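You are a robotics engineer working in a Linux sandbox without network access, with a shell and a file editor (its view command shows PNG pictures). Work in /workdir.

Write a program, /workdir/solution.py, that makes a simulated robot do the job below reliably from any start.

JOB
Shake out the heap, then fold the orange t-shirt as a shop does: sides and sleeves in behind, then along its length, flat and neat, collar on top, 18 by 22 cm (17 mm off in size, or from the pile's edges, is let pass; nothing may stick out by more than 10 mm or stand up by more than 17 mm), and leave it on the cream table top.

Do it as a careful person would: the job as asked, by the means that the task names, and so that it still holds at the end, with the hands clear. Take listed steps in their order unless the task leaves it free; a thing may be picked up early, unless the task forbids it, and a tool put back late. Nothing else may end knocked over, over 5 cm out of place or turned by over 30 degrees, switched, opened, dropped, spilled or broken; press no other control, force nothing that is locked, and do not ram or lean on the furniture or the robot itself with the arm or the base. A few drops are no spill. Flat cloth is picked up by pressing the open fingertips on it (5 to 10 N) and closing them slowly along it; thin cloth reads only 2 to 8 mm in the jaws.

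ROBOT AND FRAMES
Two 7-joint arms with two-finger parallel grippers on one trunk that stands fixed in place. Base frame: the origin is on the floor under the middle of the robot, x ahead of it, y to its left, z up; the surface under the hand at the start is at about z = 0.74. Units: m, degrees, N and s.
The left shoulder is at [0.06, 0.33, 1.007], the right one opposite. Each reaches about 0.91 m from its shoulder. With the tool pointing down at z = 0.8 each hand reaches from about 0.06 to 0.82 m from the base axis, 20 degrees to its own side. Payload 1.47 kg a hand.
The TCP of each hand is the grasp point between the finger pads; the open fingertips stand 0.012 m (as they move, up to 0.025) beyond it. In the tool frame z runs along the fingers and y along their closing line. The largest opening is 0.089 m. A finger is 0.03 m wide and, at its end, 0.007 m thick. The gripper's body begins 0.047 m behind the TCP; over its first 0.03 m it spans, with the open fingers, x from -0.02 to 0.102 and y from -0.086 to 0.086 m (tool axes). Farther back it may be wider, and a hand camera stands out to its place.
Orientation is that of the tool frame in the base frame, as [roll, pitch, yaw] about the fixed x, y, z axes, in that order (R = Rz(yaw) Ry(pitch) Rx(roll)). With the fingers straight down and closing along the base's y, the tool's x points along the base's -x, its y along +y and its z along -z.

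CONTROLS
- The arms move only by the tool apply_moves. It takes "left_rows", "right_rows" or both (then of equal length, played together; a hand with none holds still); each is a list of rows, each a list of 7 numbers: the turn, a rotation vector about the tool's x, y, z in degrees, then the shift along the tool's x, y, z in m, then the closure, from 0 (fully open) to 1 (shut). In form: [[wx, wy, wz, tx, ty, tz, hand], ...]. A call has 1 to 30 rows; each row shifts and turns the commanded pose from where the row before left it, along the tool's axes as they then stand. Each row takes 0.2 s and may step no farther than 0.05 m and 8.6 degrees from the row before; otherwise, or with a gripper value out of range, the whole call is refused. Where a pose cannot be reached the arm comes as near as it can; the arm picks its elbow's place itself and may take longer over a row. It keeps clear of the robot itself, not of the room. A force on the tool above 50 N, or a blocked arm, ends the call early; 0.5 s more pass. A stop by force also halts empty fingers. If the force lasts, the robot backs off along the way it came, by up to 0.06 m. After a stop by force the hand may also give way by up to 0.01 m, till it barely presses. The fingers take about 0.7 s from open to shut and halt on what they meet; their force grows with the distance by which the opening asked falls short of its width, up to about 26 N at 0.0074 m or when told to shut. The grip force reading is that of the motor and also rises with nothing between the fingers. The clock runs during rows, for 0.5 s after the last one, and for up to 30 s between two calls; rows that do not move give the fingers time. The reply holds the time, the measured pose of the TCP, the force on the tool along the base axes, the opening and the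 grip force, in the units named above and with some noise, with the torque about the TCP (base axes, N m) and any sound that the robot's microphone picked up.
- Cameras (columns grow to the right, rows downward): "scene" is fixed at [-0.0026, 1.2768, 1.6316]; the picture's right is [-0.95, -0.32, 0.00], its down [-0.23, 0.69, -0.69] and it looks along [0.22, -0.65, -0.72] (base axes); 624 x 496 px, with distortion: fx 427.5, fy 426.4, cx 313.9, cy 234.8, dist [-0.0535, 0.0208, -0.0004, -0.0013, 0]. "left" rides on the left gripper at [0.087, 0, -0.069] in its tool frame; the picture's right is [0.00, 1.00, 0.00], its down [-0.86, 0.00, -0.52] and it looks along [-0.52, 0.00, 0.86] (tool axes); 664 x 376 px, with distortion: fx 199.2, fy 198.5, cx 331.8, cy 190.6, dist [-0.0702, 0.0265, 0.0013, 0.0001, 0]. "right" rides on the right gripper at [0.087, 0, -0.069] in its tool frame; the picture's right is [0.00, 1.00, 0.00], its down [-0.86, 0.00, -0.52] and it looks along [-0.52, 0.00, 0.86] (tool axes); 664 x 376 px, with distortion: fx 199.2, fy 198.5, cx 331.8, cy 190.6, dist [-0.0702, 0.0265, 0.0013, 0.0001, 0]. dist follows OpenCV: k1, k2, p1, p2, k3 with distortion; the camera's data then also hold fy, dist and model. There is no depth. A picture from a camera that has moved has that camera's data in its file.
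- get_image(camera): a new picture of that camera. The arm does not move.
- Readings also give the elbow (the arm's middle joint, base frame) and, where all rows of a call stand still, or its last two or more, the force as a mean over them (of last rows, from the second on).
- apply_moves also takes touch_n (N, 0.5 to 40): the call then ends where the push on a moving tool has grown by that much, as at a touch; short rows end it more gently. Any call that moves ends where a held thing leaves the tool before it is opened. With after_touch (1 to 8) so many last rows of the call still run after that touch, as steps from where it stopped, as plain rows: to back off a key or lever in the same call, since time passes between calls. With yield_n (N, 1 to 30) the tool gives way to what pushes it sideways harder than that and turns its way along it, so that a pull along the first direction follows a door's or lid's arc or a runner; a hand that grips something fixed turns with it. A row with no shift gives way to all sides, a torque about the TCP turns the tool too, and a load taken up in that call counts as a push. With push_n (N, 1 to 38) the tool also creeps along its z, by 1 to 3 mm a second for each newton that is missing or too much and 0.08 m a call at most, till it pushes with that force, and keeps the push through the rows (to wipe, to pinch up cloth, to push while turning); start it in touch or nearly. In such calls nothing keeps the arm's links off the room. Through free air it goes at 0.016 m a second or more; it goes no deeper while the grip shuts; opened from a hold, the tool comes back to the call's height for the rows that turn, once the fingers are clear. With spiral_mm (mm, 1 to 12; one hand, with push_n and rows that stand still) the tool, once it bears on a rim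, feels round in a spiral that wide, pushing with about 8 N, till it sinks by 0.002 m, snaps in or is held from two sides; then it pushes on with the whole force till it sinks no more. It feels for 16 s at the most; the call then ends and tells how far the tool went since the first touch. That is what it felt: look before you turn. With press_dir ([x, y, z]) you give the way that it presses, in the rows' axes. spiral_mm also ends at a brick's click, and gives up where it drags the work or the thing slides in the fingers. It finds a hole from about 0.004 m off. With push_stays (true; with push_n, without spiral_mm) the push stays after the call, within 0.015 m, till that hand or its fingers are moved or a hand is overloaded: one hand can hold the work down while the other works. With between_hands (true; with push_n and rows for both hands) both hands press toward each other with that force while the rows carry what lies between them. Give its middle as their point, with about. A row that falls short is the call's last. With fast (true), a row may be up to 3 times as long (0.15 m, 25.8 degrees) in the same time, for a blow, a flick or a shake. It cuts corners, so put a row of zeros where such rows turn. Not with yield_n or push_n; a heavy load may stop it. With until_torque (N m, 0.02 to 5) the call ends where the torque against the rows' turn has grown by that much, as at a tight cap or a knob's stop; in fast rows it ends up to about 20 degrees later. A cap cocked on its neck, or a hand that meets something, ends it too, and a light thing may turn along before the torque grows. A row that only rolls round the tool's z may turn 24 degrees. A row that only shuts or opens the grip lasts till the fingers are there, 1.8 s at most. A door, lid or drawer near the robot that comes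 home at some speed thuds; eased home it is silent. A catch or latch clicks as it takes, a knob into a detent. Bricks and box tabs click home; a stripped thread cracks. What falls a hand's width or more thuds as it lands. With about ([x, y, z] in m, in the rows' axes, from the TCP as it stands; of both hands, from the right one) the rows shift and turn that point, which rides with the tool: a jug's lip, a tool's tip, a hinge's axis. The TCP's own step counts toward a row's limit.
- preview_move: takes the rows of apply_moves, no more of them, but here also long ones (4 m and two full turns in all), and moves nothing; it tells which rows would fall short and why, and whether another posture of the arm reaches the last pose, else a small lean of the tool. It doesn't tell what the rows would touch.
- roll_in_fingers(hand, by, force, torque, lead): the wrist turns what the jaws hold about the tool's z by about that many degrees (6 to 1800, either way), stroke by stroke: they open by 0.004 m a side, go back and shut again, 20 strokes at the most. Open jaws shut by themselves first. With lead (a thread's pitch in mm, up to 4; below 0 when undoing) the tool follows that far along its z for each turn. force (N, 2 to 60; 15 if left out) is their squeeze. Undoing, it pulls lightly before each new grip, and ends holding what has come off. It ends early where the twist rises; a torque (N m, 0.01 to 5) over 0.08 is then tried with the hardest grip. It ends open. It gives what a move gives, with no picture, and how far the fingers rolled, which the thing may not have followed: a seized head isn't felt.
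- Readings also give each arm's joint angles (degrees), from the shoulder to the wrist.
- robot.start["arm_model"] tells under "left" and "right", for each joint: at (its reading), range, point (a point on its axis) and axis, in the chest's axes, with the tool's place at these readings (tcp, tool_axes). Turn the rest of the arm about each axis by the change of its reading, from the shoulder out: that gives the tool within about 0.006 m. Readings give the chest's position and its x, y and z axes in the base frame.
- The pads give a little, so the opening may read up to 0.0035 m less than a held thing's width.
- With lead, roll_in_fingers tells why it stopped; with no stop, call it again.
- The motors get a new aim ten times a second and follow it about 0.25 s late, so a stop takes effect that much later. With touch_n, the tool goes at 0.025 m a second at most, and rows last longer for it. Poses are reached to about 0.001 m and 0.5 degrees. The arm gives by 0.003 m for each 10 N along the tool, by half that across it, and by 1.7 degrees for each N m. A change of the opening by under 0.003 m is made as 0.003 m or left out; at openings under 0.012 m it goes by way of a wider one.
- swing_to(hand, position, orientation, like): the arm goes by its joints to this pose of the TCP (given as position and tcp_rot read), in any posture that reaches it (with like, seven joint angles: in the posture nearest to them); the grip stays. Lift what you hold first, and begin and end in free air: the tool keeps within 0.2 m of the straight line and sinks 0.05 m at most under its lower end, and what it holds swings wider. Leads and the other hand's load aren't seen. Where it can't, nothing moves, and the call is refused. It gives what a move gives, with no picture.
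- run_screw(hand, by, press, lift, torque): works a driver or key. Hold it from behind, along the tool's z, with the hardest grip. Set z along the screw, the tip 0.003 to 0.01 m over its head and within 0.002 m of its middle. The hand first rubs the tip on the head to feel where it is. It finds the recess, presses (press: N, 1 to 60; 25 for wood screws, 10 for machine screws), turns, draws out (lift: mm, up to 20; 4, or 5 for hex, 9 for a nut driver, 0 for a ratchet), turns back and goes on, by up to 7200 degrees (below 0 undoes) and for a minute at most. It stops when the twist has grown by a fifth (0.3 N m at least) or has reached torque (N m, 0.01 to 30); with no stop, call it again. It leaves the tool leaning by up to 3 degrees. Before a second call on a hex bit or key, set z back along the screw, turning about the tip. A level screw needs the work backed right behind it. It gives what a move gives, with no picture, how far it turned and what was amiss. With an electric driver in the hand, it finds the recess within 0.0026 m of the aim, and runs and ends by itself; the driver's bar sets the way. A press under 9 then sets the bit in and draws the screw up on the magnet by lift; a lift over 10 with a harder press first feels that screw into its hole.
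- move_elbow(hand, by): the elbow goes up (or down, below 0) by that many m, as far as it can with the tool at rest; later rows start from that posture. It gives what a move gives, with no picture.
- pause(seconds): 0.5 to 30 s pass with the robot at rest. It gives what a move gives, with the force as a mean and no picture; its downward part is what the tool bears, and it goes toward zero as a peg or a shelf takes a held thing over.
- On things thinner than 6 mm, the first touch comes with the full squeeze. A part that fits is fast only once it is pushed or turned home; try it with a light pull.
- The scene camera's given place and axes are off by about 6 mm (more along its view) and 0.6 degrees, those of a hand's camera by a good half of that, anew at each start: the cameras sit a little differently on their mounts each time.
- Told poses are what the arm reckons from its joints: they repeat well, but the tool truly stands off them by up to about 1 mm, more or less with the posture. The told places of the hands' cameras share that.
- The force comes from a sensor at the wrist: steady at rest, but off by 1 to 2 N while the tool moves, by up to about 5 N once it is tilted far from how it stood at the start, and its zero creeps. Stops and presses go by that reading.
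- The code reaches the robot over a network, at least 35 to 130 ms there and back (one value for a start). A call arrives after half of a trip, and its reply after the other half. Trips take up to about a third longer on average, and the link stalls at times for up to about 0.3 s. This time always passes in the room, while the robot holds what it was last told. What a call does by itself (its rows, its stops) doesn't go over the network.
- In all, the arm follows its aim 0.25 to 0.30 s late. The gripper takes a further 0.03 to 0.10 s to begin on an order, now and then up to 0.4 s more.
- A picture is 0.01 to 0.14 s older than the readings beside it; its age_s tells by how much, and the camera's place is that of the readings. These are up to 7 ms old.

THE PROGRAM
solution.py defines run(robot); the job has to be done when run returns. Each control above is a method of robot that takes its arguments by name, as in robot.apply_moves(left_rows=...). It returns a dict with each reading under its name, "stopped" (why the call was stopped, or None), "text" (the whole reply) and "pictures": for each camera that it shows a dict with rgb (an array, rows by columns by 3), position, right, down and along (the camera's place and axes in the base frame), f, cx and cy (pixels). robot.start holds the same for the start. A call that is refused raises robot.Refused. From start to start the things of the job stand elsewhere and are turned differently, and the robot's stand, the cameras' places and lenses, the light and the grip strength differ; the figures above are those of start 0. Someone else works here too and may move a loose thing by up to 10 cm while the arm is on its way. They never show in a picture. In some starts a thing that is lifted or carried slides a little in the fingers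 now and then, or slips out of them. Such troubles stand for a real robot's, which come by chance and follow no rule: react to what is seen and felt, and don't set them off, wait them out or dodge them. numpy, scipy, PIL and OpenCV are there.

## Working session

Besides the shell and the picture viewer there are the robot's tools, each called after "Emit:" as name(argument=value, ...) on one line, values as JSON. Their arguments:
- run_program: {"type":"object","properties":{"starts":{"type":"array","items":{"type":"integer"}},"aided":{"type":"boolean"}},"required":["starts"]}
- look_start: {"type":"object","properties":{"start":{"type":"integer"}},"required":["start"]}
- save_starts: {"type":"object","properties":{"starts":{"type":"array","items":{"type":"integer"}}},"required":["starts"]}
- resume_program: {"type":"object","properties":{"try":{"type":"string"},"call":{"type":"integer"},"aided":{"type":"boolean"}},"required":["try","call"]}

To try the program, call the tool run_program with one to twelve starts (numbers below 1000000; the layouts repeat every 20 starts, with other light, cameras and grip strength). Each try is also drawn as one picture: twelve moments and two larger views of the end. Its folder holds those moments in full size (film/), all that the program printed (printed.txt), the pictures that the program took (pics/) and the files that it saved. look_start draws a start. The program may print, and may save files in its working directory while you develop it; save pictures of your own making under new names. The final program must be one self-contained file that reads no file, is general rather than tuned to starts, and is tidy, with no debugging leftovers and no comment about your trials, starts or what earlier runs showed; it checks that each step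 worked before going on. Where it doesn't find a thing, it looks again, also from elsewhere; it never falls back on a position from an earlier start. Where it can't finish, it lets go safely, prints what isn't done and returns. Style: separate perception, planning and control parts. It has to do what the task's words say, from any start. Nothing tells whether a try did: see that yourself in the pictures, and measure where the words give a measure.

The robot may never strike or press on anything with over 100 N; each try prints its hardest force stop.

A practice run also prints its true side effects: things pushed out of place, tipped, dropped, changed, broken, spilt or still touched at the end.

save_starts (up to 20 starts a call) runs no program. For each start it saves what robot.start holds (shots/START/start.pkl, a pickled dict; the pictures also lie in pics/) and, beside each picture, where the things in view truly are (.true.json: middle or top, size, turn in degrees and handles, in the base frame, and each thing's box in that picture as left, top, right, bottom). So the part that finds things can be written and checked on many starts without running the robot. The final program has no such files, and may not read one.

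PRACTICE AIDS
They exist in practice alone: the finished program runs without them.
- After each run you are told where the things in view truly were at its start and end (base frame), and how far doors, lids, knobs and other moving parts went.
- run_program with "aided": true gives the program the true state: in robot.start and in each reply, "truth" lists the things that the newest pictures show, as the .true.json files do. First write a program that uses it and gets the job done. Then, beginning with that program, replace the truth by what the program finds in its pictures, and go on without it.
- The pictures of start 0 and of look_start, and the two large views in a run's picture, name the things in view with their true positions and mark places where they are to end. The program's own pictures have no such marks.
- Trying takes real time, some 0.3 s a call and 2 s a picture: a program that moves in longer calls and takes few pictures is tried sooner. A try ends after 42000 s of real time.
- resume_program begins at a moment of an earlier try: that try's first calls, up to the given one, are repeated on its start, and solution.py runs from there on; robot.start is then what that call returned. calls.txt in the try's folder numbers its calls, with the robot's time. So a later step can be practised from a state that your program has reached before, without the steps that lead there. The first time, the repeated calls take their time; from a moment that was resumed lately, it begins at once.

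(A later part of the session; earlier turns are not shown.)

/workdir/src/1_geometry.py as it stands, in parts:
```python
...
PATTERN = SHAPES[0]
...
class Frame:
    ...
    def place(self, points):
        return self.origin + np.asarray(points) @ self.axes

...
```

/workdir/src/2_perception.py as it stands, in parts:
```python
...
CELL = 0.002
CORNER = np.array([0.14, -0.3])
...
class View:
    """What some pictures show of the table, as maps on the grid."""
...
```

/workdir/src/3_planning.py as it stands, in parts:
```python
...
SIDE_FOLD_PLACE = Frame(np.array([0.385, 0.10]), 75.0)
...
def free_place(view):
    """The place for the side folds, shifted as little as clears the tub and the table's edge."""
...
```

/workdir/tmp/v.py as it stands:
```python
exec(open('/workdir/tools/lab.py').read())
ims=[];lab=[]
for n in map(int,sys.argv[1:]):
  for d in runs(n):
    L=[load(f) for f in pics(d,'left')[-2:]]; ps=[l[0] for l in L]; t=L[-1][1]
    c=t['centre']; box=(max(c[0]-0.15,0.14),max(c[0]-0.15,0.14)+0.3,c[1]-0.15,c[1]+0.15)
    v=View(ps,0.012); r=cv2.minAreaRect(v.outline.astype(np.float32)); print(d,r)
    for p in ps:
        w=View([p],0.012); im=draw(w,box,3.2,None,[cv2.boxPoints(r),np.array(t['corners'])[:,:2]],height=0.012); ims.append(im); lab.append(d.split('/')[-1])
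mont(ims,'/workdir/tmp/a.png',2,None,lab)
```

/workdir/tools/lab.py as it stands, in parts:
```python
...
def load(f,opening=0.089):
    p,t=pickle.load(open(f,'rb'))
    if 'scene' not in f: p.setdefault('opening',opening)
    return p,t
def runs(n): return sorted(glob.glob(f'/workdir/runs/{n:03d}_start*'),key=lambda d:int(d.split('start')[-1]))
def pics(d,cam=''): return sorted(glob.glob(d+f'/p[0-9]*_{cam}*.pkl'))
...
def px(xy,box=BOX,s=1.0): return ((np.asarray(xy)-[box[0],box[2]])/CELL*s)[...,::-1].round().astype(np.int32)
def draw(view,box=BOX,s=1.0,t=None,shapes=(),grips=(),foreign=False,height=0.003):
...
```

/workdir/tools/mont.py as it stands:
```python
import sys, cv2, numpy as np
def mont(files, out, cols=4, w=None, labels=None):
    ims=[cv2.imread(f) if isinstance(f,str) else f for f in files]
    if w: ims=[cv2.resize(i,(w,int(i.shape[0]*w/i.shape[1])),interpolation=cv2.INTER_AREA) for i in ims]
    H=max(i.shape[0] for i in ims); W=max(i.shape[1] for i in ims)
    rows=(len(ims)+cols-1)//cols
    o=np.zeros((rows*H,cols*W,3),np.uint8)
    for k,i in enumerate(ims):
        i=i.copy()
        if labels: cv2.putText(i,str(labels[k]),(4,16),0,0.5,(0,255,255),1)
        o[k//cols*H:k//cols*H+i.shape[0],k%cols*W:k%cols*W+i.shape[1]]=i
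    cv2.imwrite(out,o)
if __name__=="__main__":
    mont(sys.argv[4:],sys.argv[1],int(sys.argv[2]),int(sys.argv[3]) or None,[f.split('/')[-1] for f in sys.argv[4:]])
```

View /workdir/tmp/a.png

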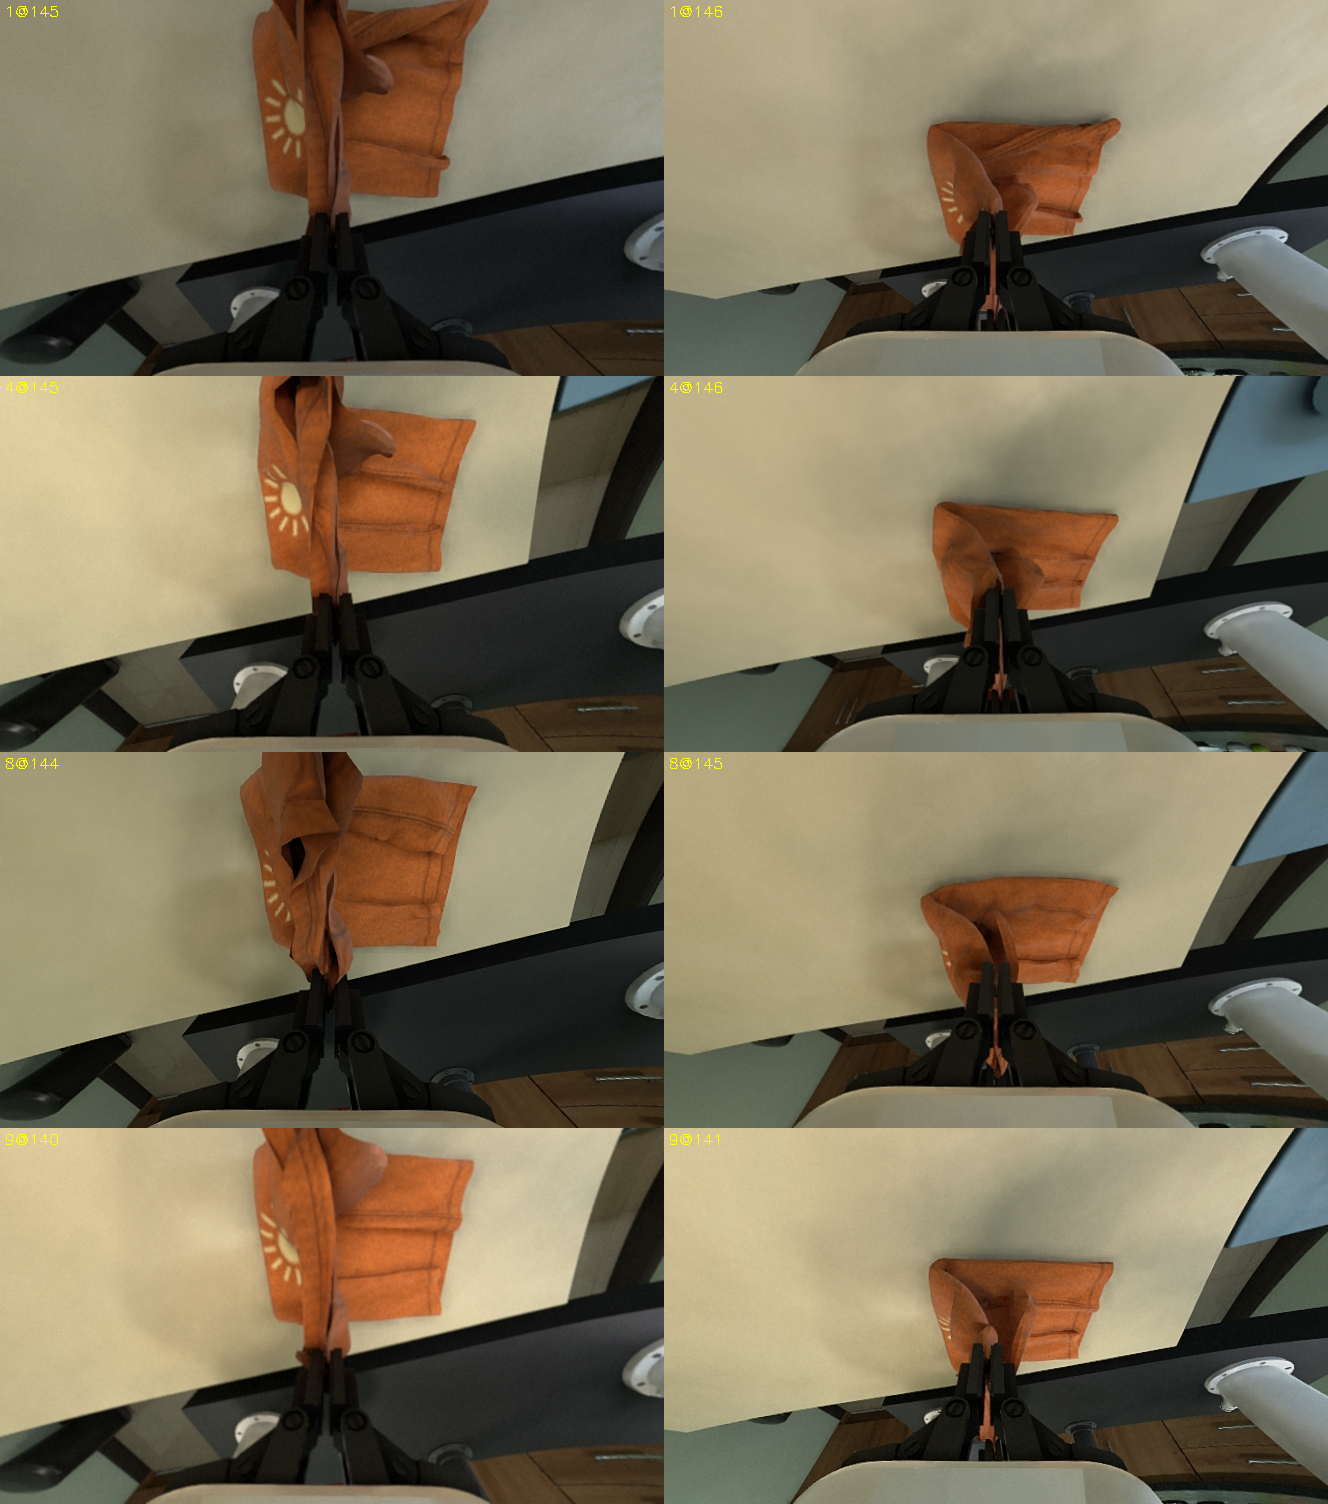

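```bash
cd /workdir && python3 tmp/v.py 18 19 20 21 22 23 24 >/dev/null; for r in 18 19 20 21 22 23 24; do echo "== $r"; grep -E "apply|pic left|##" runs/0${r}_start2/log.txt | tail -16 | cut -c1-190 | grep -v "^.. apply . *r .*w8[6-9]" | tail -11; done; cat dev/exp9.py; cat > tmp/v3.py <<'E'
exec(open('/workdir/tools/lab.py').read())
ims=[];lab=[]
for n in map(int,sys.argv[1:]):
  for d in runs(n):
    p,t=load(pics(d,'left')[-1]); c=t['centre']; box=(max(c[0]-0.15,0.14),max(c[0]-0.15,0.14)+0.3,c[1]-0.16,c[1]+0.16)
    ims.append(draw(View([p],0.012),box,2.6,t,height=0.012)); lab.append(d.split('/')[-1]+f" {t['top_z']}")
mont(ims,'/workdir/tmp/a.png',4,None,lab)
E
python3 tmp/v3.py 18 19 20 21 22 23 24
```

```text
== 18
27 pic left [[0.343, -0.106, 0.753], [0.287, -0.087, 0.747], [0.456, 0.199, 0.753], [0.346, 0.227, 0.757]] [0.431, 0.311, 0.742] 0.768 0.52
29 apply 11r 9/3.6 t173.1 l[0.35, 0.314, 0.884] F[-0.6, -0.2, -0.2] w50.5 r[0.487, 0.269, 0.884] F[0.2, -0.1, -0.1] w49.5 
30 apply 3r 9/1.2 t174.3 l[0.35, 0.314, 0.768] F[-0.5, -0.7, 1.1] w50.5 r[0.488, 0.268, 0.771] F[-0.6, -1.7, 5.6] w50.5 
31 apply 8r 47/2.2 t176.5 l[0.345, 0.29, 0.769] F[0.1, 1.9, 9.6] w5.0 r[0.48, 0.248, 0.769] F[-0.2, 0.2, 9.0] w2.3 
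32 apply 9r 59/2.4 t178.9 l[0.282, 0.09, 0.877] F[0.2, -0.4, 0.0] w5.0 r[0.426, 0.05, 0.876] F[-0.6, -0.2, -0.1] w2.3 
34 pic left [[0.355, -0.095, 0.753], [0.298, -0.076, 0.747], [0.412, 0.061, 0.796], [0.337, 0.029, 0.765]] [0.359, 0.083, 0.853] 0.88 0.3
36 apply 6r 47/2.1 t181.0 l[0.25, -0.034, 0.782] F[-0.2, -0.6, 2.0] w5.0 r[0.39, -0.076, 0.782] F[-0.6, -0.3, 2.4] w2.3 
38 pic left [[0.354, -0.093, 0.755], [0.298, -0.078, 0.747], [0.389, -0.028, 0.757], [0.319, 0.0, 0.745]] [0.325, -0.044, 0.768] 0.786 0.25
40 apply 8r 56/2.4 t183.4 l[0.237, -0.076, 0.875] F[-0.3, -0.1, -0.6] w39.9 r[0.378, -0.118, 0.876] F[0.4, -0.9, 0.2] w39.9 
43 pic left [[0.354, -0.094, 0.754], [0.304, -0.078, 0.746], [0.391, -0.027, 0.758], [0.321, 0.002, 0.745]] [0.322, -0.057, 0.77] 0.788 0.25
45 pic left [[0.354, -0.094, 0.754], [0.304, -0.078, 0.746], [0.391, -0.027, 0.758], [0.321, 0.002, 0.745]] [0.322, -0.057, 0.77] 0.788 0.25
== 19
1 apply 12r 70/3.2 t184.4 l[0.231, -0.097, 0.872] F[-0.1, -0.2, -0.1] w30.0 r[0.372, -0.139, 0.873] F[-0.1, -0.3, 0.5] w30.0 
2 pic left [[0.354, -0.094, 0.753], [0.302, -0.078, 0.746], [0.391, -0.027, 0.759], [0.321, 0.001, 0.745]] [0.315, -0.104, 0.75] 0.783 0.26
4 apply 2r 5/1.2 t185.6 r[0.301, -0.25, 1.064] F[-0.1, -0.9, 0.4] w88.4 
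5 apply 6r 5/1.8 t187.4 l[0.339, -0.046, 0.954] F[0.4, -0.3, 0.0] w88.4 
6 pic left [[0.354, -0.094, 0.753], [0.302, -0.078, 0.746], [0.391, -0.027, 0.759], [0.321, 0.001, 0.745]] [0.315, -0.104, 0.75] 0.783 0.26
== 20
1 apply 10r 58/2.6 t183.8 l[0.258, -0.002, 0.782] F[0.1, -0.2, -0.3] w0.0 r[0.399, -0.045, 0.782] F[-0.1, 0.2, 0.4] w0.0 
2 pic left [[0.355, -0.094, 0.754], [0.302, -0.077, 0.746], [0.392, -0.027, 0.754], [0.321, 0.002, 0.745]] [0.322, -0.054, 0.769] 0.797 0.25
3 apply 8r 49/2.3 t186.1 l[0.246, -0.044, 0.772] F[0.0, 0.0, -0.1] w83.5 r[0.387, -0.086, 0.771] F[0.1, -0.1, 0.5] w83.5 
4 pic left [[0.356, -0.097, 0.751], [0.303, -0.082, 0.746], [0.392, -0.029, 0.755], [0.319, -0.002, 0.745]] [0.319, -0.107, 0.742] 0.773 0.27
5 apply 2r 22/1.2 t187.3 l[0.246, -0.043, 0.862] F[-0.2, -0.8, -0.2] w83.5 r[0.387, -0.086, 0.862] F[0.0, 0.0, 0.3] w83.5 
6 pic left [[0.356, -0.097, 0.751], [0.303, -0.082, 0.746], [0.392, -0.028, 0.757], [0.319, -0.002, 0.745]] [0.319, -0.107, 0.742] 0.775 0.27
8 apply 3r 4/1.6 t188.9 r[0.301, -0.25, 1.064] F[0.2, 0.1, -0.5] w86.5 
9 apply 6r 4/1.8 t190.7 l[0.338, -0.046, 0.954] F[0.4, 0.0, 0.1] w86.5 
10 pic left [[0.356, -0.097, 0.751], [0.303, -0.082, 0.746], [0.392, -0.028, 0.757], [0.319, -0.002, 0.745]] [0.319, -0.107, 0.742] 0.775 0.27
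== 21
2 pic left [[0.343, -0.106, 0.753], [0.287, -0.087, 0.747], [0.456, 0.199, 0.753], [0.346, 0.227, 0.757]] [0.431, 0.311, 0.742] 0.768 0.52
4 apply 3r 13/2.0 t176.0 l[0.35, 0.319, 0.768] F[-1.0, 0.2, 1.7] w50.5 r[0.488, 0.27, 0.77] F[-0.3, -1.6, 5.2] w50.8 
5 apply 8r 63/2.4 t178.4 l[0.347, 0.296, 0.769] F[1.5, 0.6, 9.5] w4.0 r[0.482, 0.25, 0.769] F[0.5, 1.6, 10.3] w2.6 
6 apply 11r 82/3.6 t182.0 l[0.292, 0.126, 0.815] F[0.1, -0.1, -0.4] w4.0 r[0.436, 0.086, 0.813] F[-0.2, 0.1, 0.4] w2.6 
7 pic left [[0.355, -0.042, 0.753], [0.299, -0.022, 0.747], [0.428, 0.111, 0.761], [0.326, 0.15, 0.749]] [0.371, 0.12, 0.794] 0.812 0.31
## hem Frame(origin=array([ 0.32822767, -0.02702038]), angle=74.04797207191923) Frame(origin=array([ 0.32054319, -0.03316412]), angle=72.79931601147142)
9 apply 4r 59/2.5 t184.5 l[0.263, 0.029, 0.783] F[0.3, -0.1, 1.4] w4.0 r[0.404, -0.011, 0.781] F[-0.7, 0.4, 1.5] w2.6 
10 pic left [[0.344, -0.087, 0.753], [0.287, -0.07, 0.747], [0.403, 0.037, 0.759], [0.302, 0.083, 0.749]] [0.339, 0.019, 0.77] 0.78 0.29
12 apply 20r 98/5.6 t190.1 l[0.26, 0.018, 0.86] F[0.1, -0.4, -0.8] w83.5 r[0.4, -0.021, 0.86] F[0.0, -0.4, 0.3] w83.5 
15 pic left [[0.348, -0.095, 0.753], [0.289, -0.079, 0.747], [0.404, 0.034, 0.756], [0.297, 0.073, 0.749]] [0.337, -0.041, 0.749] 0.777 0.29
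17 pic left [[0.348, -0.095, 0.753], [0.289, -0.079, 0.747], [0.404, 0.034, 0.756], [0.297, 0.073, 0.749]] [0.337, -0.041, 0.749] 0.777 0.29
== 22
2 pic left [[0.343, -0.106, 0.753], [0.287, -0.087, 0.747], [0.456, 0.199, 0.753], [0.346, 0.227, 0.757]] [0.431, 0.311, 0.742] 0.768 0.52
4 apply 3r 11/1.7 t175.8 l[0.351, 0.319, 0.768] F[-0.3, 0.1, 2.1] w50.5 r[0.488, 0.271, 0.771] F[-0.5, -1.7, 6.8] w50.5 
5 apply 8r 47/2.2 t178.0 l[0.346, 0.296, 0.769] F[0.7, 1.1, 7.3] w4.0 r[0.48, 0.25, 0.769] F[0.2, 1.9, 9.1] w2.6 
6 apply 13r 83/4.1 t182.1 l[0.294, 0.126, 0.841] F[0.1, -0.1, -0.6] w4.0 r[0.435, 0.086, 0.84] F[-0.2, 0.2, 0.4] w2.6 
7 pic left [[0.351, -0.039, 0.753], [0.295, -0.018, 0.747], [0.431, 0.116, 0.773], [0.346, 0.135, 0.745]] [0.365, 0.12, 0.82] 0.837 0.32
## hem Frame(origin=array([ 0.32822767, -0.02702038]), angle=74.04797207191923) Frame(origin=array([ 0.31717665, -0.02912737]), angle=71.39836611663527)
9 apply 4r 38/1.8 t183.9 l[0.261, 0.033, 0.783] F[0.0, -0.1, 1.3] w4.0 r[0.402, -0.009, 0.782] F[-0.5, 0.3, 1.3] w2.6 
10 pic left [[0.337, -0.08, 0.753], [0.281, -0.061, 0.747], [0.399, 0.045, 0.76], [0.328, 0.09, 0.745]] [0.33, 0.019, 0.767] 0.784 0.29
12 apply 20r 82/5.1 t189.0 l[0.258, 0.026, 0.86] F[0.1, -0.4, -1.0] w84.2 r[0.398, -0.018, 0.859] F[0.0, 0.1, 0.2] w84.2 
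15 pic left [[0.338, -0.081, 0.753], [0.281, -0.061, 0.747], [0.401, 0.049, 0.761], [0.328, 0.091, 0.745]] [0.331, -0.01, 0.751] 0.779 0.29
17 pic left [[0.338, -0.081, 0.753], [0.281, -0.061, 0.747], [0.401, 0.049, 0.761], [0.328, 0.091, 0.745]] [0.331, -0.01, 0.751] 0.779 0.29
== 23
2 pic left [[0.343, -0.106, 0.753], [0.287, -0.087, 0.747], [0.456, 0.199, 0.753], [0.346, 0.227, 0.757]] [0.431, 0.311, 0.742] 0.768 0.52
4 apply 3r 19/1.7 t175.7 l[0.351, 0.319, 0.768] F[-0.7, 0.0, 1.2] w50.5 r[0.488, 0.271, 0.771] F[-0.5, -2.2, 6.7] w50.5 
5 apply 8r 96/2.4 t178.1 l[0.346, 0.296, 0.769] F[0.5, 0.7, 7.8] w3.6 r[0.48, 0.249, 0.769] F[1.1, 1.7, 8.4] w2.6 
6 apply 12r 128/3.2 t181.3 l[0.301, 0.148, 0.919] F[0.0, 0.0, -0.5] w3.6 r[0.443, 0.108, 0.917] F[0.1, -0.2, 0.0] w2.6 
7 pic left [[0.357, -0.043, 0.753], [0.3, -0.023, 0.747], [0.433, 0.13, 0.835], [0.405, 0.068, 0.783]] [0.38, 0.142, 0.895] 0.915 0.3
## hem Frame(origin=array([ 0.32822767, -0.02702038]), angle=74.04797207191923) Frame(origin=array([ 0.32315525, -0.03226631]), angle=72.5077697207066)
9 apply 7r 76/2.4 t183.7 l[0.265, 0.03, 0.783] F[0.1, -0.3, 1.3] w3.6 r[0.406, -0.01, 0.783] F[0.0, -0.4, 2.3] w2.6 
10 pic left [[0.356, -0.041, 0.755], [0.3, -0.023, 0.747], [0.404, 0.035, 0.765], [0.404, 0.05, 0.749]] [0.346, 0.021, 0.769] 0.779 0.26
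12 apply 20r 132/4.8 t188.5 l[0.264, 0.021, 0.86] F[-0.2, -0.1, -0.4] w84.5 r[0.404, -0.021, 0.859] F[0.1, -0.8, 0.2] w83.5 
15 pic left [[0.355, -0.055, 0.751], [0.3, -0.042, 0.747], [0.397, 0.029, 0.762], [0.394, 0.042, 0.749]] [0.336, -0.05, 0.751] 0.778 0.26
17 pic left [[0.355, -0.055, 0.751], [0.3, -0.042, 0.747], [0.397, 0.029, 0.762], [0.394, 0.042, 0.749]] [0.336, -0.05, 0.751] 0.778 0.26
== 24
2 pic left [[0.343, -0.106, 0.753], [0.287, -0.087, 0.747], [0.456, 0.199, 0.753], [0.346, 0.227, 0.757]] [0.431, 0.311, 0.742] 0.768 0.52
4 apply 3r 17/1.6 t175.1 l[0.351, 0.32, 0.768] F[0.1, -0.3, 0.5] w50.5 r[0.489, 0.27, 0.77] F[-0.5, -1.9, 5.8] w50.8 
5 apply 8r 82/2.5 t177.6 l[0.347, 0.295, 0.769] F[0.9, -0.4, 9.6] w4.0 r[0.481, 0.25, 0.769] F[-0.2, 1.8, 10.0] w2.6 
6 apply 14r 91/3.4 t181.0 l[0.28, 0.083, 0.869] F[-0.1, -0.5, 0.0] w3.6 r[0.423, 0.043, 0.869] F[-0.6, 0.0, 0.3] w2.6 
7 pic left [[0.353, -0.04, 0.753], [0.297, -0.019, 0.747], [0.417, 0.067, 0.794], [0.375, 0.084, 0.745]] [0.36, 0.076, 0.848] 0.866 0.28
## hem Frame(origin=array([ 0.32822767, -0.02702038]), angle=74.04797207191923) Frame(origin=array([ 0.31965188, -0.02811126]), angle=71.92328198757343)
9 apply 3r 39/1.6 t182.6 l[0.262, 0.034, 0.783] F[0.0, -0.6, 1.7] w3.6 r[0.403, -0.007, 0.782] F[0.3, -0.4, 1.2] w2.6 
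10 pic left [[0.351, -0.039, 0.754], [0.297, -0.019, 0.747], [0.402, 0.032, 0.758], [0.375, 0.079, 0.745]] [0.342, 0.03, 0.767] 0.78 0.26
12 apply 20r 93/5.5 t188.1 l[0.26, 0.026, 0.858] F[0.1, 0.2, -0.3] w84.2 r[0.401, -0.017, 0.859] F[0.0, -0.7, 0.1] w83.5 
15 pic left [[0.359, -0.049, 0.751], [0.303, -0.04, 0.746], [0.399, 0.03, 0.755], [0.362, 0.071, 0.745]] [0.337, -0.048, 0.751] 0.776 0.26
17 pic left [[0.359, -0.049, 0.751], [0.303, -0.04, 0.746], [0.399, 0.03, 0.755], [0.362, 0.071, 0.745]] [0.337, -0.048, 0.751] 0.776 0.26


def body(spy, k):
    a = Arms(spy)
    view = View([dict(pickle.load(open(f'/workdir/runs/018_start2/{f}.pkl', 'rb'))[0], opening=0.089) for f in ('p025_left', 'p027_left')], 0.005)
    frame, share = fit_shape(view, SHAPES[2], 75); NOTE(frame, share, lies_as(view, frame, 2, 1), can_fold_length(frame))
    if k == 0: P.update(arc1=[(0, 0.02), (0.03, 0.05), (0.12, 0.09), (0.3, 0.135), (0.5, 0.16), (0.65, 0.158)], arc2=[(0.8, 0.135), (0.9, 0.10), (0.97, 0.06), (1, 0.018)])
    if k == 1: P.update(arc1=[(0, 0.02), (0.03, 0.05), (0.12, 0.09), (0.3, 0.125), (0.5, 0.14), (0.7, 0.135), (0.85, 0.11)], arc2=[(0.95, 0.08), (1, 0.05), (1, 0.018)])
    frame = fold_length(a, view, frame, True)
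    survey(a, frame.place([0.11, 0]), 0.30); a.picture('scene')

def run(robot):
    spy = Spy(robot, 75*60)
    try: body(spy, run_number()-23)
    except TimeoutError: spy.say('timeout')
```

View /workdir/tmp/a.png

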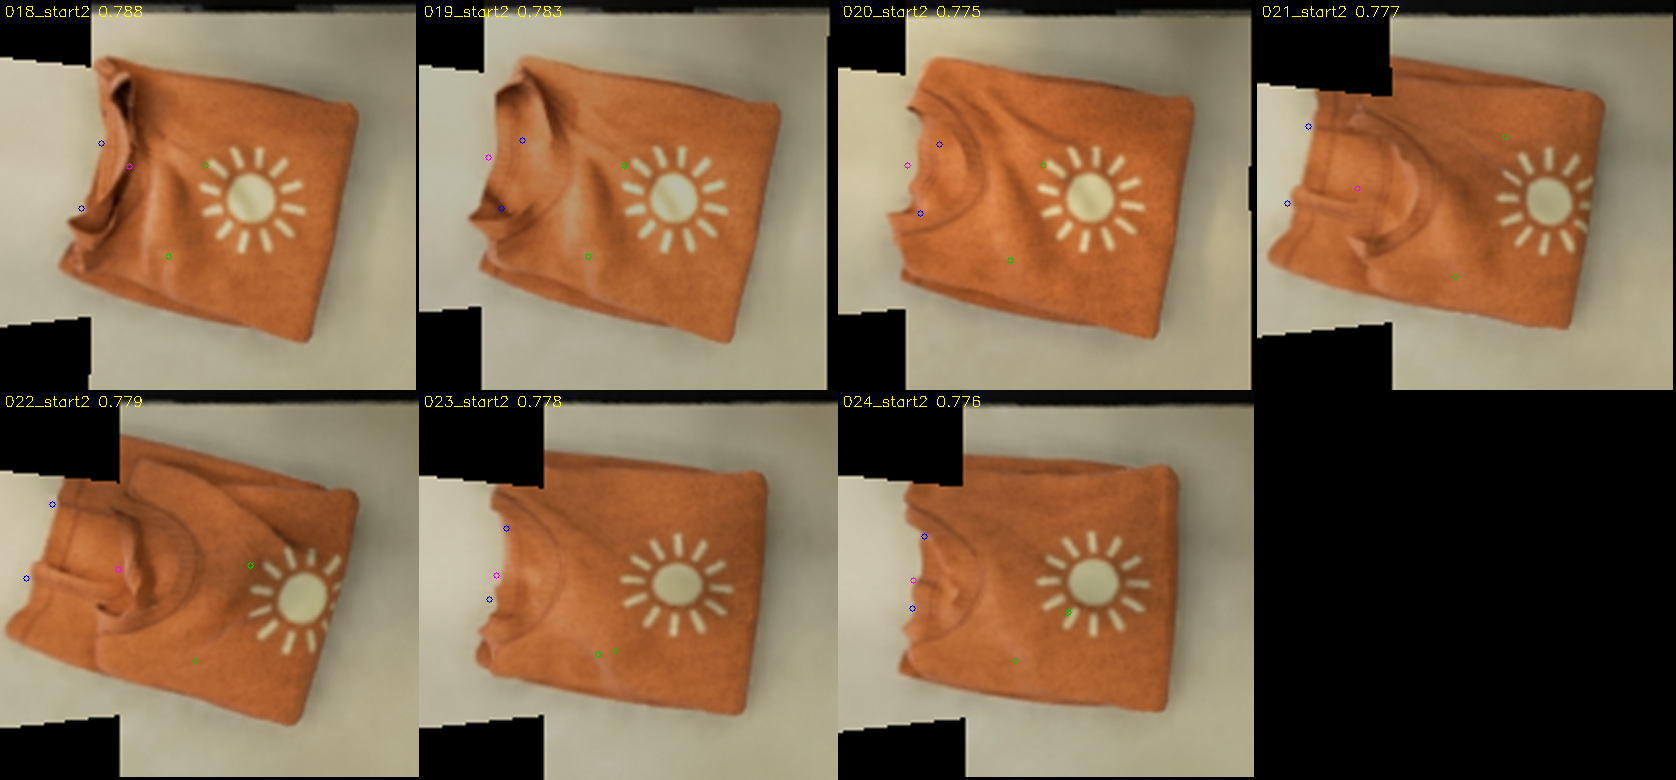

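```bash
cd /workdir && grep -nE "^12[4-9]|^13[0-7]|## (fold|mishap)" runs/025_start0/log.txt | cut -c1-220 | sed -n 4,24p; echo; for s in 0 1 2 3 4 5 7 8 9 10 12 17; do grep -E -B1 "force on the tool changed" runs/025_start$s/log.txt | python3 -c "
import sys,re,numpy as np
L=[l for l in sys.stdin if 'apply' in l]
o=[]
for a,b in zip(L[::2],L[1::2]):
    P=[np.array(eval(s)) for s in re.findall(r'[lr](\[[^\]]*\]) F',a)]; Q=np.array(eval(re.findall(r'[lr](\[[^\]]*\]) F',b)[0]))
    if len(P)==2: o.append('%.3f>%.3f %s %s'%(np.linalg.norm(P[0]-P[1]),np.linalg.norm(Q-P[1]),re.findall(r'F(\[[^\]]*\])',b)[0],re.search(r'\d+/(\S+)',b)[1]))
print($s,' | '.join(o))"; done; cut -c1-200 runs/027_start7/log.txt
```

```text
132:## fold? 2 Frame(origin=array([0.3955863 , 0.08297111]), angle=74.26982639329198) 1.15 True hem11 collar12 fold+10 fold-7 exc14
141:124 pic left [[0.342, -0.103, 0.751], [0.279, -0.086, 0.757], [0.452, 0.212, 0.751], [0.348, 0.244, 0.756]] [0.422, 0.319, 0.742] 0.77 0.52
143:## fold? 2 Frame(origin=array([ 0.30534548, -0.09639769]), angle=74.253701046222) 1.15 True hem10 collar16 fold+9 fold-9 exc16
144:125 apply 11r 10/3.9 t241.6 l[0.345, 0.319, 0.883] F[-1.6, 1.2, -0.9] w50.2 r[0.485, 0.281, 0.885] F[1.9, -1.0, 0.1] w50.5 
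145:126 pic left [[0.342, -0.103, 0.751], [0.279, -0.086, 0.757], [0.452, 0.212, 0.751], [0.348, 0.244, 0.756]] [0.422, 0.319, 0.742] 0.77 0.52
146:127 pic right [[0.342, -0.103, 0.751], [0.279, -0.086, 0.757], [0.452, 0.212, 0.751], [0.348, 0.244, 0.756]] [0.422, 0.319, 0.742] 0.77 0.52
147:128 apply 3r 18/2.0 t243.6 l[0.347, 0.319, 0.768] F[-0.7, 0.5, 0.0] w50.2 r[0.486, 0.28, 0.77] F[0.9, -2.4, 5.1] w51.7 
148:129 apply 8r 83/2.2 t245.8 l[0.342, 0.296, 0.768] F[-1.1, 2.3, 6.2] w6.1 r[0.482, 0.26, 0.768] F[2.8, 0.9, 10.1] w1.1 
149:## mishap the right hand holds no cloth
150:130 apply 8r 135/3.9 t249.7 r[0.479, 0.26, 0.903] F[0.3, -0.3, -0.8] w49.8 
151:131 apply 8r 65/2.9 t252.6 l[0.343, 0.295, 0.912] F[-0.3, 0.9, 2.4] w50.2 
152:132 apply 5r 5/1.9 t254.5 r[0.295, -0.248, 1.063] F[0.3, -0.5, -0.4] w88.9 
153:133 apply 4r 4/1.4 t255.9 l[0.363, 0.13, 1.083] F[0.0, 0.0, -0.2] w88.9 
154:134 pic left [[0.357, -0.09, 0.751], [0.294, -0.073, 0.757], [0.455, 0.22, 0.756], [0.347, 0.243, 0.762]] [0.408, 0.315, 0.742] 0.771 0.49
155:135 apply 9r 7/2.6 t258.5 l[0.363, 0.083, 1.086] F[-0.2, 0.3, 0.0] w88.9 
156:136 pic left [[0.357, -0.09, 0.751], [0.294, -0.073, 0.757], [0.455, 0.22, 0.756], [0.347, 0.243, 0.762]] [0.408, 0.315, 0.742] 0.771 0.49
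158:## fold? 2 Frame(origin=array([ 0.31957802, -0.08814718]), angle=75.43296801578691) 1.15 False hem5 collar21 fold+6 fold-19 exc21
160:137 apply 7r 13/4.6 t263.1 l[0.236, -0.067, 0.884] F[0.1, 0.2, 0.3] w50.2 
260:## fold? 0 Frame(origin=array([0.3882683, 0.0938969]), angle=75.82630350763112) 1.25 False hem26 collar6 seam+5 slv+14 sh+4 seam-10 slv-15 sh-2 exc29
276:## fold? 0 Frame(origin=array([0.39592326, 0.10136784]), angle=76.05873677292145) 1.4 True hem5 collar5 seam+4 slv+15 sh+2 seam-9 slv-10 sh-4 exc13
291:## fold? 1 Frame(origin=array([0.3987374 , 0.09820269]), angle=77.17204385272879) 1.4 True hem7 collar10 fold+10 seam-12 slv-11 sh-3 exc13

0 0.421>0.494 [0.0, -2.0, -0.1] 3.9 | 0.421>0.495 [0.1, -1.2, -0.2] 4.0 | 0.384>0.475 [-0.8, -1.5, -0.3] 4.6
1 0.417>0.486 [-0.1, -2.0, -0.5] 3.7
2 0.445>0.501 [0.0, -1.9, -0.4] 3.2
3 0.421>0.484 [0.2, -1.2, -0.2] 3.5 | 0.414>0.475 [-0.2, -0.8, 0.0] 3.4 | 0.448>0.503 [-0.1, -1.9, 0.0] 3.2 | 0.416>0.491 [0.1, -1.7, 0.1] 4.0
4 0.432>0.494 [0.2, -2.2, -0.5] 3.5
5 0.421>0.507 [0.0, -2.0, -0.4] 4.4
7 0.416>0.477 [-0.5, -1.0, 0.1] 3.5
8 
9 0.437>0.497 [-0.1, -1.4, -0.3] 3.4
10 0.428>0.507 [-0.1, -2.2, -0.4] 4.1 | 0.439>0.501 [-0.4, -1.0, -0.3] 3.5 | 0.437>0.486 [-0.5, -1.5, -0.1] 2.9 | 0.433>0.508 [-0.4, -2.0, -0.4] 4.1
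12 0.437>0.498 [0.0, -1.8, -0.6] 3.4 | 0.421>0.491 [0.1, -1.6, -0.3] 3.8 | 0.430>0.495 [0.1, -2.0, -0.5] 3.6
17 
1 swing 0r 8/3.3 t3.3 r[0.299,-0.251,1.064] F0.0 w88.9 q[18,-45,0,138,0,87,-12] e[-0.1,-0.38,1.25] 
   like [ 18. -12.   0. 137.   0.  82. -12.]
2 swing 0r 6/2.2 t5.5 l[0.44,0.296,1.154] F-0.1 w88.9 q[12,-15,0,102,-10,95,101] e[0.04,0.34,1.3] 
   like [  5.   7.   0. 106.   0.  95.  95.]
3 swing 0r 11/4.6 t10.1 l[0.44,0.304,1.154] F0.3 w88.9 q[2,-17,-3,104,9,93,-91] e[0.03,0.33,1.3] 
   like [  5.   7.   0. 106.   0.  95. -85.]
4 swing 0r 8/3.5 t13.6 l[0.3,0.46,0.904] F0.4 w88.9 q[-30,-36,1,160,1,57,46] e[-0.05,0.26,1.27] 
   like [-28.  -9.   0. 150.   0.  60.  47.]
5 apply 3r 3/1.2 t14.8 l[0.3,0.46,0.77] F-0.4 w49.5 q[-30,-11,1,169,0,22,46] e[0.06,0.33,1.31] 
6 apply 14r 10/4.6 t19.4 l[0.191,0.461,0.77] F0.1 w49.5 q[-4,-60,-72,180,-72,59,71] e[-0.19,0.36,1.17]  left hand out of reach, approached as far as the arm can: row 12 (row 12: the arm would meet the
7 apply 4r 5/2.2 t21.6 l[0.299,0.46,0.904] F0.4 w49.5 q[25,-56,-49,157,-41,72,82] e[-0.12,0.46,1.2] 
8 swing 0r 13/5.8 t27.4 l[0.3,0.46,0.904] F0.5 w49.5 q[-26,-37,-2,160,-2,57,-132] e[-0.06,0.27,1.27] 
   like [ -28.   -9.    0.  150.    0.   60. -133.]
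9 apply 3r 3/1.2 t28.6 l[0.299,0.46,0.77] F-0.1 w49.5 q[-24,-11,-5,168,-2,23,-132] e[0.05,0.33,1.3] 
10 apply 14r 10/4.7 t33.3 l[0.191,0.46,0.77] F0.0 w49.5 q[-4,-62,-73,180,-74,62,-108] e[-0.2,0.36,1.16]  left hand out of reach, approached as far as the arm can: row 12 (row 12: the arm would meet th
11 apply 4r 4/1.5 t34.8 l[0.3,0.459,0.904] F0.0 w49.5 q[28,-57,-50,157,-43,74,-96] e[-0.12,0.47,1.19] 
12 swing 0r 5/2.2 t37.0 l[0.3,0.54,0.904] F0.3 w49.5 q[-40,-25,-1,152,-1,53,-40] e[-0.0,0.28,1.29] 
   like [-41.  -2.   0. 142.   0.  60. -41.]
13 apply 3r 3/1.2 t38.2 l[0.3,0.54,0.771] F0.1 w49.9 q[-38,-3,-3,160,-1,23,-41] e[0.09,0.36,1.3] 
14 apply 14r 7/3.4 t41.6 l[0.16,0.54,0.77] F0.5 w49.5 q[-54,-20,-15,176,-13,24,-56] e[0.02,0.29,1.3] 
15 apply 5r 4/1.8 t43.4 l[0.3,0.54,0.904] F-0.1 w49.5 q[-40,-25,-1,152,0,54,-41] e[0.0,0.28,1.29] 
16 swing 0r 7/3.1 t46.5 l[0.66,0.36,0.924] F0.4 w49.5 q[-12,28,11,87,-6,65,76] e[0.24,0.36,1.24] 
   like [-3. 40.  0. 92.  0. 62. 72.]
17 swing 0r 5/2.2 t48.7 r[0.519,0.081,0.924] F-0.4 w88.9 q[34,31,11,82,-6,68,-30] e[0.22,-0.21,1.23] 
   like [ 42.  42.   0.  89.   0.  62. -33.]
18 apply 8r 7/3.1 t51.8 l[0.57,0.429,1.224] F0.0 w49.5 q[-16,13,8,58,-2,103,65] e[0.18,0.36,1.28] r[0.534,0.102,1.222] F0.0 w88.9 q[34,22,13,55,-6,80,-30] e[0.18,-0.23,1.26] 
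19 apply 4r 5/2.2 t54.0 l[0.708,0.411,1.214] F0.0 w49.5 q[-12,20,8,60,-4,73,70] e[0.21,0.36,1.26] r[0.677,0.08,1.208] F0.2 w88.9 q[25,28,12,59,-3,52,-40] e[0.22,-0.24,1.24] 
20 apply 14r 9/4.2 t58.2 l[0.282,0.456,0.772] F0.5 w49.5 q[-29,-15,-1,172,0,24,46] e[0.04,0.32,1.3] r[0.282,0.127,0.774] F0.0 w88.9 q[47,25,17,120,-12,37,-2] e[0.17,-0.19,1.25] 
21 apply 1r 2/1.0 t59.2 l[0.238,0.466,0.772] F0.0 w49.5 q[-34,-23,-5,178,-4,25,40] e[0.0,0.3,1.3] r[0.236,0.141,0.775] F0.2 w88.9 q[51,24,18,121,-13,36,4] e[0.15,-0.19,1.25] 
22 apply 3r 5/2.0 t61.2 l[0.239,0.466,0.872] F0.4 w49.5 q[-34,-47,-4,171,-3,57,40] e[-0.09,0.23,1.25] r[0.237,0.14,0.874] F0.1 w88.9 q[48,13,22,118,-6,50,-1] e[0.12,-0.23,1.28] 
23 move_ 0r 2/0.9 t62.1 l[0.239,0.466,0.872] F0.5 w49.5 q[-34,-47,-4,171,-3,57,40] e[-0.09,0.23,1.25]  left hand out of reach, approached as far as the arm can: row 1
24 move_ 0r 2/0.9 t63.0 r[0.237,0.14,0.874] F0.2 w88.9 q[48,13,22,118,-6,50,-1] e[0.12,-0.23,1.28]  right hand out of reach, approached as far as the arm can: row 1
25 apply 4r 3/1.5 t64.5 r[0.3,-0.25,1.063] F0.2 w88.9 q[25,-45,-5,138,-3,87,-8] e[-0.09,-0.41,1.25] 
26 apply 8r 6/2.3 t66.8 l[0.44,0.324,1.154] F0.0 w88.9 q[22,-18,-22,104,3,93,-88] e[0.03,0.36,1.3] 
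27 pic left [[0.511, 0.543, 0.741], [0.583, 0.551, 0.741], [0.639, 0.449, 0.741], [0.535, 0.624, 0.741]] [0.674, 0.525, 0.745] 0.851 0.2
28 move_ 0r 2/1.0 t67.8 l[0.44,0.324,1.154] F0.2 w88.9 q[22,-18,-22,104,3,93,-88] e[0.03,0.36,1.3]  left hand out of reach, approached as far as the arm can: row 1
29 apply 9r 5/2.4 t70.2 l[0.44,0.276,1.154] F0.3 w88.9 q[0,-15,11,102,-7,95,101] e[0.03,0.32,1.3] 
30 pic left [[0.511, 0.543, 0.741], [0.583, 0.551, 0.741], [0.639, 0.449, 0.741], [0.535, 0.624, 0.741]] [0.674, 0.525, 0.745] 0.851 0.2
31 move_ 0r 2/1.0 t71.2 l[0.44,0.276,1.154] F0.1 w88.9 q[0,-15,11,102,-7,95,101] e[0.03,0.32,1.3]  left hand out of reach, approached as far as the arm can: row 1
```

```bash
cd /workdir && python3 - <<'E'
import json,glob
for n in range(20):
    T=json.load(open(f'shots/{n}/pics/000_scene.true.json'))['things']
    if n==0: print([ (t['name'],list(t.keys())) for t in T])
    print(n,[(t['name'][:12],t.get('centre') or t.get('top'),t.get('size'),t.get('yaw',t.get('turn'))) for t in T if 'shirt' not in t['name']][:4])
E
```

```text
[('cream table top', ['name', 'top', 'size', 'yaw']), ('orange t-shirt', ['name', 'centre', 'corners', 'top_z', 'own_corners', 'lies_open', 'neck', 'box']), ('shallow tiffin tin', ['name', 'centre', 'size', 'yaw', 'tilt', 'foot_top_z', 'box']), ('shallow tiffin tin', ['name', 'centre', 'size', 'yaw', 'tilt', 'foot_top_z', 'box'])]
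0 [('cream table ', [0.597, 0.428, 0.74], [1.19, 0.79], 90.0), ('shallow tiff', [0.487, -0.272, 0.763], [0.105, 0.105, 0.046], 90.0), ('shallow tiff', [0.632, -0.272, 0.763], [0.105, 0.105, 0.046], 90.0)]
1 [('cream table ', [0.597, 0.328, 0.74], [1.19, 0.79], 90.0), ('shallow tiff', [0.487, -0.372, 0.763], [0.105, 0.105, 0.046], 90.0)]
2 [('cream table ', [0.597, 0.378, 0.74], [1.19, 0.79], 90.0), ('shallow tiff', [0.487, -0.322, 0.763], [0.105, 0.105, 0.046], 90.0), ('shallow tiff', [0.632, -0.322, 0.763], [0.105, 0.105, 0.046], 90.0), ('laundry tub', [0.77, 0.052, 0.775], [0.29, 0.212, 0.07], -69.0)]
3 [('cream table ', [0.597, 0.428, 0.74], [1.19, 0.79], 90.0), ('laundry tub', [0.774, 0.056, 0.775], [0.29, 0.212, 0.07], -95.0), ('shallow tiff', [0.487, -0.272, 0.763], [0.105, 0.105, 0.046], 90.0), ('shallow tiff', [0.632, -0.272, 0.763], [0.105, 0.105, 0.046], 90.0)]
4 [('cream table ', [0.597, 0.478, 0.74], [1.19, 0.79], 90.0), ('laundry tub', [0.758, 0.093, 0.775], [0.29, 0.212, 0.07], -62.0), ('shallow tiff', [0.487, -0.222, 0.763], [0.105, 0.105, 0.046], 90.0)]
5 [('cream table ', [0.597, 0.528, 0.74], [1.19, 0.79], 90.0), ('shallow tiff', [0.487, -0.172, 0.763], [0.105, 0.105, 0.046], 90.0)]
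6 [('cream table ', [0.597, 0.428, 0.74], [1.19, 0.79], 90.0), ('shallow tiff', [0.487, -0.272, 0.763], [0.105, 0.105, 0.046], 90.0), ('shallow tiff', [0.632, -0.272, 0.763], [0.105, 0.105, 0.046], 90.0), ('laundry tub', [0.806, 0.121, 0.775], [0.29, 0.212, 0.07], -78.0)]
7 [('cream table ', [0.597, 0.528, 0.74], [1.19, 0.79], 90.0), ('shallow tiff', [0.487, -0.172, 0.763], [0.105, 0.105, 0.046], 90.0), ('shallow tiff', [0.632, -0.172, 0.763], [0.105, 0.105, 0.046], 90.0), ('shallow tiff', [0.487, -0.312, 0.763], [0.105, 0.105, 0.046], 90.0)]
8 [('cream table ', [0.597, 0.428, 0.74], [1.19, 0.79], 90.0), ('shallow tiff', [0.487, -0.272, 0.763], [0.105, 0.105, 0.046], 90.0), ('shallow tiff', [0.632, -0.272, 0.763], [0.105, 0.105, 0.046], 90.0)]
9 [('cream table ', [0.597, 0.428, 0.74], [1.19, 0.79], 90.0), ('shallow tiff', [0.487, -0.272, 0.763], [0.105, 0.105, 0.046], 90.0), ('shallow tiff', [0.632, -0.272, 0.763], [0.105, 0.105, 0.046], 90.0), ('laundry tub', [0.777, 0.083, 0.775], [0.29, 0.212, 0.07], -72.0)]
10 [('cream table ', [0.597, 0.428, 0.74], [1.19, 0.79], 90.0)]
11 [('cream table ', [0.597, 0.428, 0.74], [1.19, 0.79], 90.0), ('shallow tiff', [0.487, -0.272, 0.763], [0.105, 0.105, 0.046], 90.0), ('laundry tub', [0.777, 0.064, 0.775], [0.29, 0.212, 0.07], -90.0), ('shallow tiff', [0.632, -0.272, 0.763], [0.105, 0.105, 0.046], 90.0)]
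12 [('cream table ', [0.597, 0.428, 0.74], [1.19, 0.79], 90.0), ('shallow tiff', [0.487, -0.272, 0.763], [0.105, 0.105, 0.046], 90.0), ('shallow tiff', [0.632, -0.272, 0.763], [0.105, 0.105, 0.046], 90.0), ('laundry tub', [0.777, 0.066, 0.775], [0.29, 0.212, 0.07], -84.0)]
13 [('cream table ', [0.597, 0.378, 0.74], [1.19, 0.79], 90.0), ('laundry tub', [0.753, -0.017, 0.775], [0.29, 0.212, 0.07], -103.0), ('shallow tiff', [0.487, -0.322, 0.763], [0.105, 0.105, 0.046], 90.0), ('shallow tiff', [0.632, -0.322, 0.763], [0.105, 0.105, 0.046], 90.0)]
14 [('cream table ', [0.597, 0.428, 0.74], [1.19, 0.79], 90.0), ('shallow tiff', [0.487, -0.272, 0.763], [0.105, 0.105, 0.046], 90.0), ('shallow tiff', [0.632, -0.272, 0.763], [0.105, 0.105, 0.046], 90.0), ('laundry tub', [0.853, 0.056, 0.775], [0.29, 0.212, 0.07], -79.0)]
15 [('cream table ', [0.597, 0.428, 0.74], [1.19, 0.79], 90.0), ('laundry tub', [0.786, 0.097, 0.775], [0.29, 0.212, 0.07], -73.0), ('shallow tiff', [0.487, -0.272, 0.763], [0.105, 0.105, 0.046], 90.0)]
16 [('cream table ', [0.597, 0.428, 0.74], [1.19, 0.79], 90.0), ('shallow tiff', [0.487, -0.272, 0.763], [0.105, 0.105, 0.046], 90.0)]
17 [('cream table ', [0.597, 0.478, 0.74], [1.19, 0.79], 90.0), ('shallow tiff', [0.487, -0.222, 0.763], [0.105, 0.105, 0.046], 90.0), ('shallow tiff', [0.632, -0.222, 0.763], [0.105, 0.105, 0.046], 90.0)]
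18 [('cream table ', [0.597, 0.378, 0.74], [1.19, 0.79], 90.0)]
19 [('cream table ', [0.597, 0.428, 0.74], [1.19, 0.79], 90.0), ('shallow tiff', [0.487, -0.272, 0.763], [0.105, 0.105, 0.046], 90.0), ('shallow tiff', [0.632, -0.272, 0.763], [0.105, 0.105, 0.046], 90.0), ('laundry tub', [0.78, 0.113, 0.775], [0.29, 0.212, 0.07], -98.0)]
```

```bash
cd /workdir && grep -nE "^(7[6-9]|8[0-9]) " runs/025_start5/log.txt | cut -c1-230; sed -n 78,82p runs/025_start5/calls.txt | cut -c1-600; cat > tmp/tub.py <<'E'
exec(open('/workdir/tools/lab.py').read())
ims=[];lab=[]
for d in runs(25):
    L=[load(f) for f in pics(d,'left') if 26<int(os.path.basename(f)[1:4])<34]
    L=[l for l in L if l[0]['position'][2]>1.15][:2]
    v=View([l[0] for l in L]); w=View([l[0] for l in L],0.07)
    im=draw(w,box=(0.14,0.95,-0.2,0.62),s=0.9,shapes=[SIDE_FOLD_PLACE.place(PATTERN),free_place(v).place(PATTERN)],height=0.07)
    c=cv2.findContours((v.to_tub<0).astype(np.uint8),cv2.RETR_EXTERNAL,cv2.CHAIN_APPROX_NONE)[0]
    for k in c: cv2.polylines(im,[px(CORNER+CELL*k[:,0,::-1],(0.14,0.95,-0.2,0.62),0.9)],True,(0,0,255),1)
    ims.append(im); lab.append(d.split('/')[-1])
mont(ims,'/workdir/tmp/a.png',4,None,lab)
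E
python3 tmp/tub.py
```

```text
86:76 apply 9r 7/2.5 t150.9 l[0.445, 0.322, 1.154] F[0.2, 0.0, -0.3] w89.0 
87:77 pic left [[0.536, 0.06, 0.744], [0.265, 0.129, 0.746], [0.249, 0.459, 0.754], [0.7, 0.337, 0.743]] [0.5, 0.497, 0.742] 0.764 0.95
90:78 apply 9r 15/5.3 t156.2 l[0.698, 0.328, 0.882] F[0.1, -0.1, -0.1] w50.6 
91:79 pic left [[0.536, 0.06, 0.744], [0.265, 0.129, 0.746], [0.249, 0.459, 0.754], [0.7, 0.337, 0.743]] [0.5, 0.497, 0.742] 0.764 0.95
92:80 apply 3r 4/1.7 t157.9 l[0.699, 0.328, 0.789] F[0.0, 0.0, -0.1] w50.6 stopped in row 3 (left hand): the force on the tool passed its limit at 102 N (the reading stops so far: 1, the hardest at 102 N
94:81 apply 1r 2/0.8 t158.7 r[0.3, -0.25, 1.064] F[-0.2, -0.2, -0.1] w89.0  stops so far: 1, the hardest at 102 N
95:82 apply 3r 3/1.2 t159.9 l[0.699, 0.329, 0.914] F[0.1, 0.6, -0.1] w50.6  stops so far: 1, the hardest at 102 N
96:83 apply 3r 5/1.8 t161.7 l[0.446, 0.276, 1.154] F[0.4, -0.5, 0.3] w89.0  stops so far: 1, the hardest at 102 N
97:84 pic left [[0.536, 0.06, 0.744], [0.265, 0.129, 0.746], [0.249, 0.459, 0.754], [0.7, 0.337, 0.743]] [0.5, 0.497, 0.742] 0.764 0.95
98:85 apply 9r 7/2.5 t164.2 l[0.447, 0.328, 1.154] F[0.0, 0.0, -0.2] w89.0  stops so far: 1, the hardest at 102 N
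99:86 pic left [[0.536, 0.06, 0.744], [0.265, 0.129, 0.746], [0.249, 0.459, 0.754], [0.7, 0.337, 0.743]] [0.5, 0.497, 0.742] 0.764 0.95
102:87 apply 9r 13/5.0 t169.2 l[0.696, 0.333, 0.883] F[-0.2, 0.5, 0.1] w50.6  stops so far: 1, the hardest at 102 N
103:88 pic left [[0.536, 0.06, 0.744], [0.265, 0.129, 0.746], [0.249, 0.459, 0.754], [0.7, 0.337, 0.743]] [0.5, 0.497, 0.742] 0.764 0.95
104:89 apply 3r 17/1.8 t171.0 l[0.7, 0.333, 0.777] F[0.1, 0.1, 0.0] w50.6 stopped in row 3 (left hand): the force on the tool passed its limit at 190 N (the reading stops so far: 2, the hardest at 190 N
78 156.2 s apply_moves
79 156.3 s get_image
80 157.9 s apply_moves
81 158.7 s apply_moves
82 159.9 s apply_moves
```

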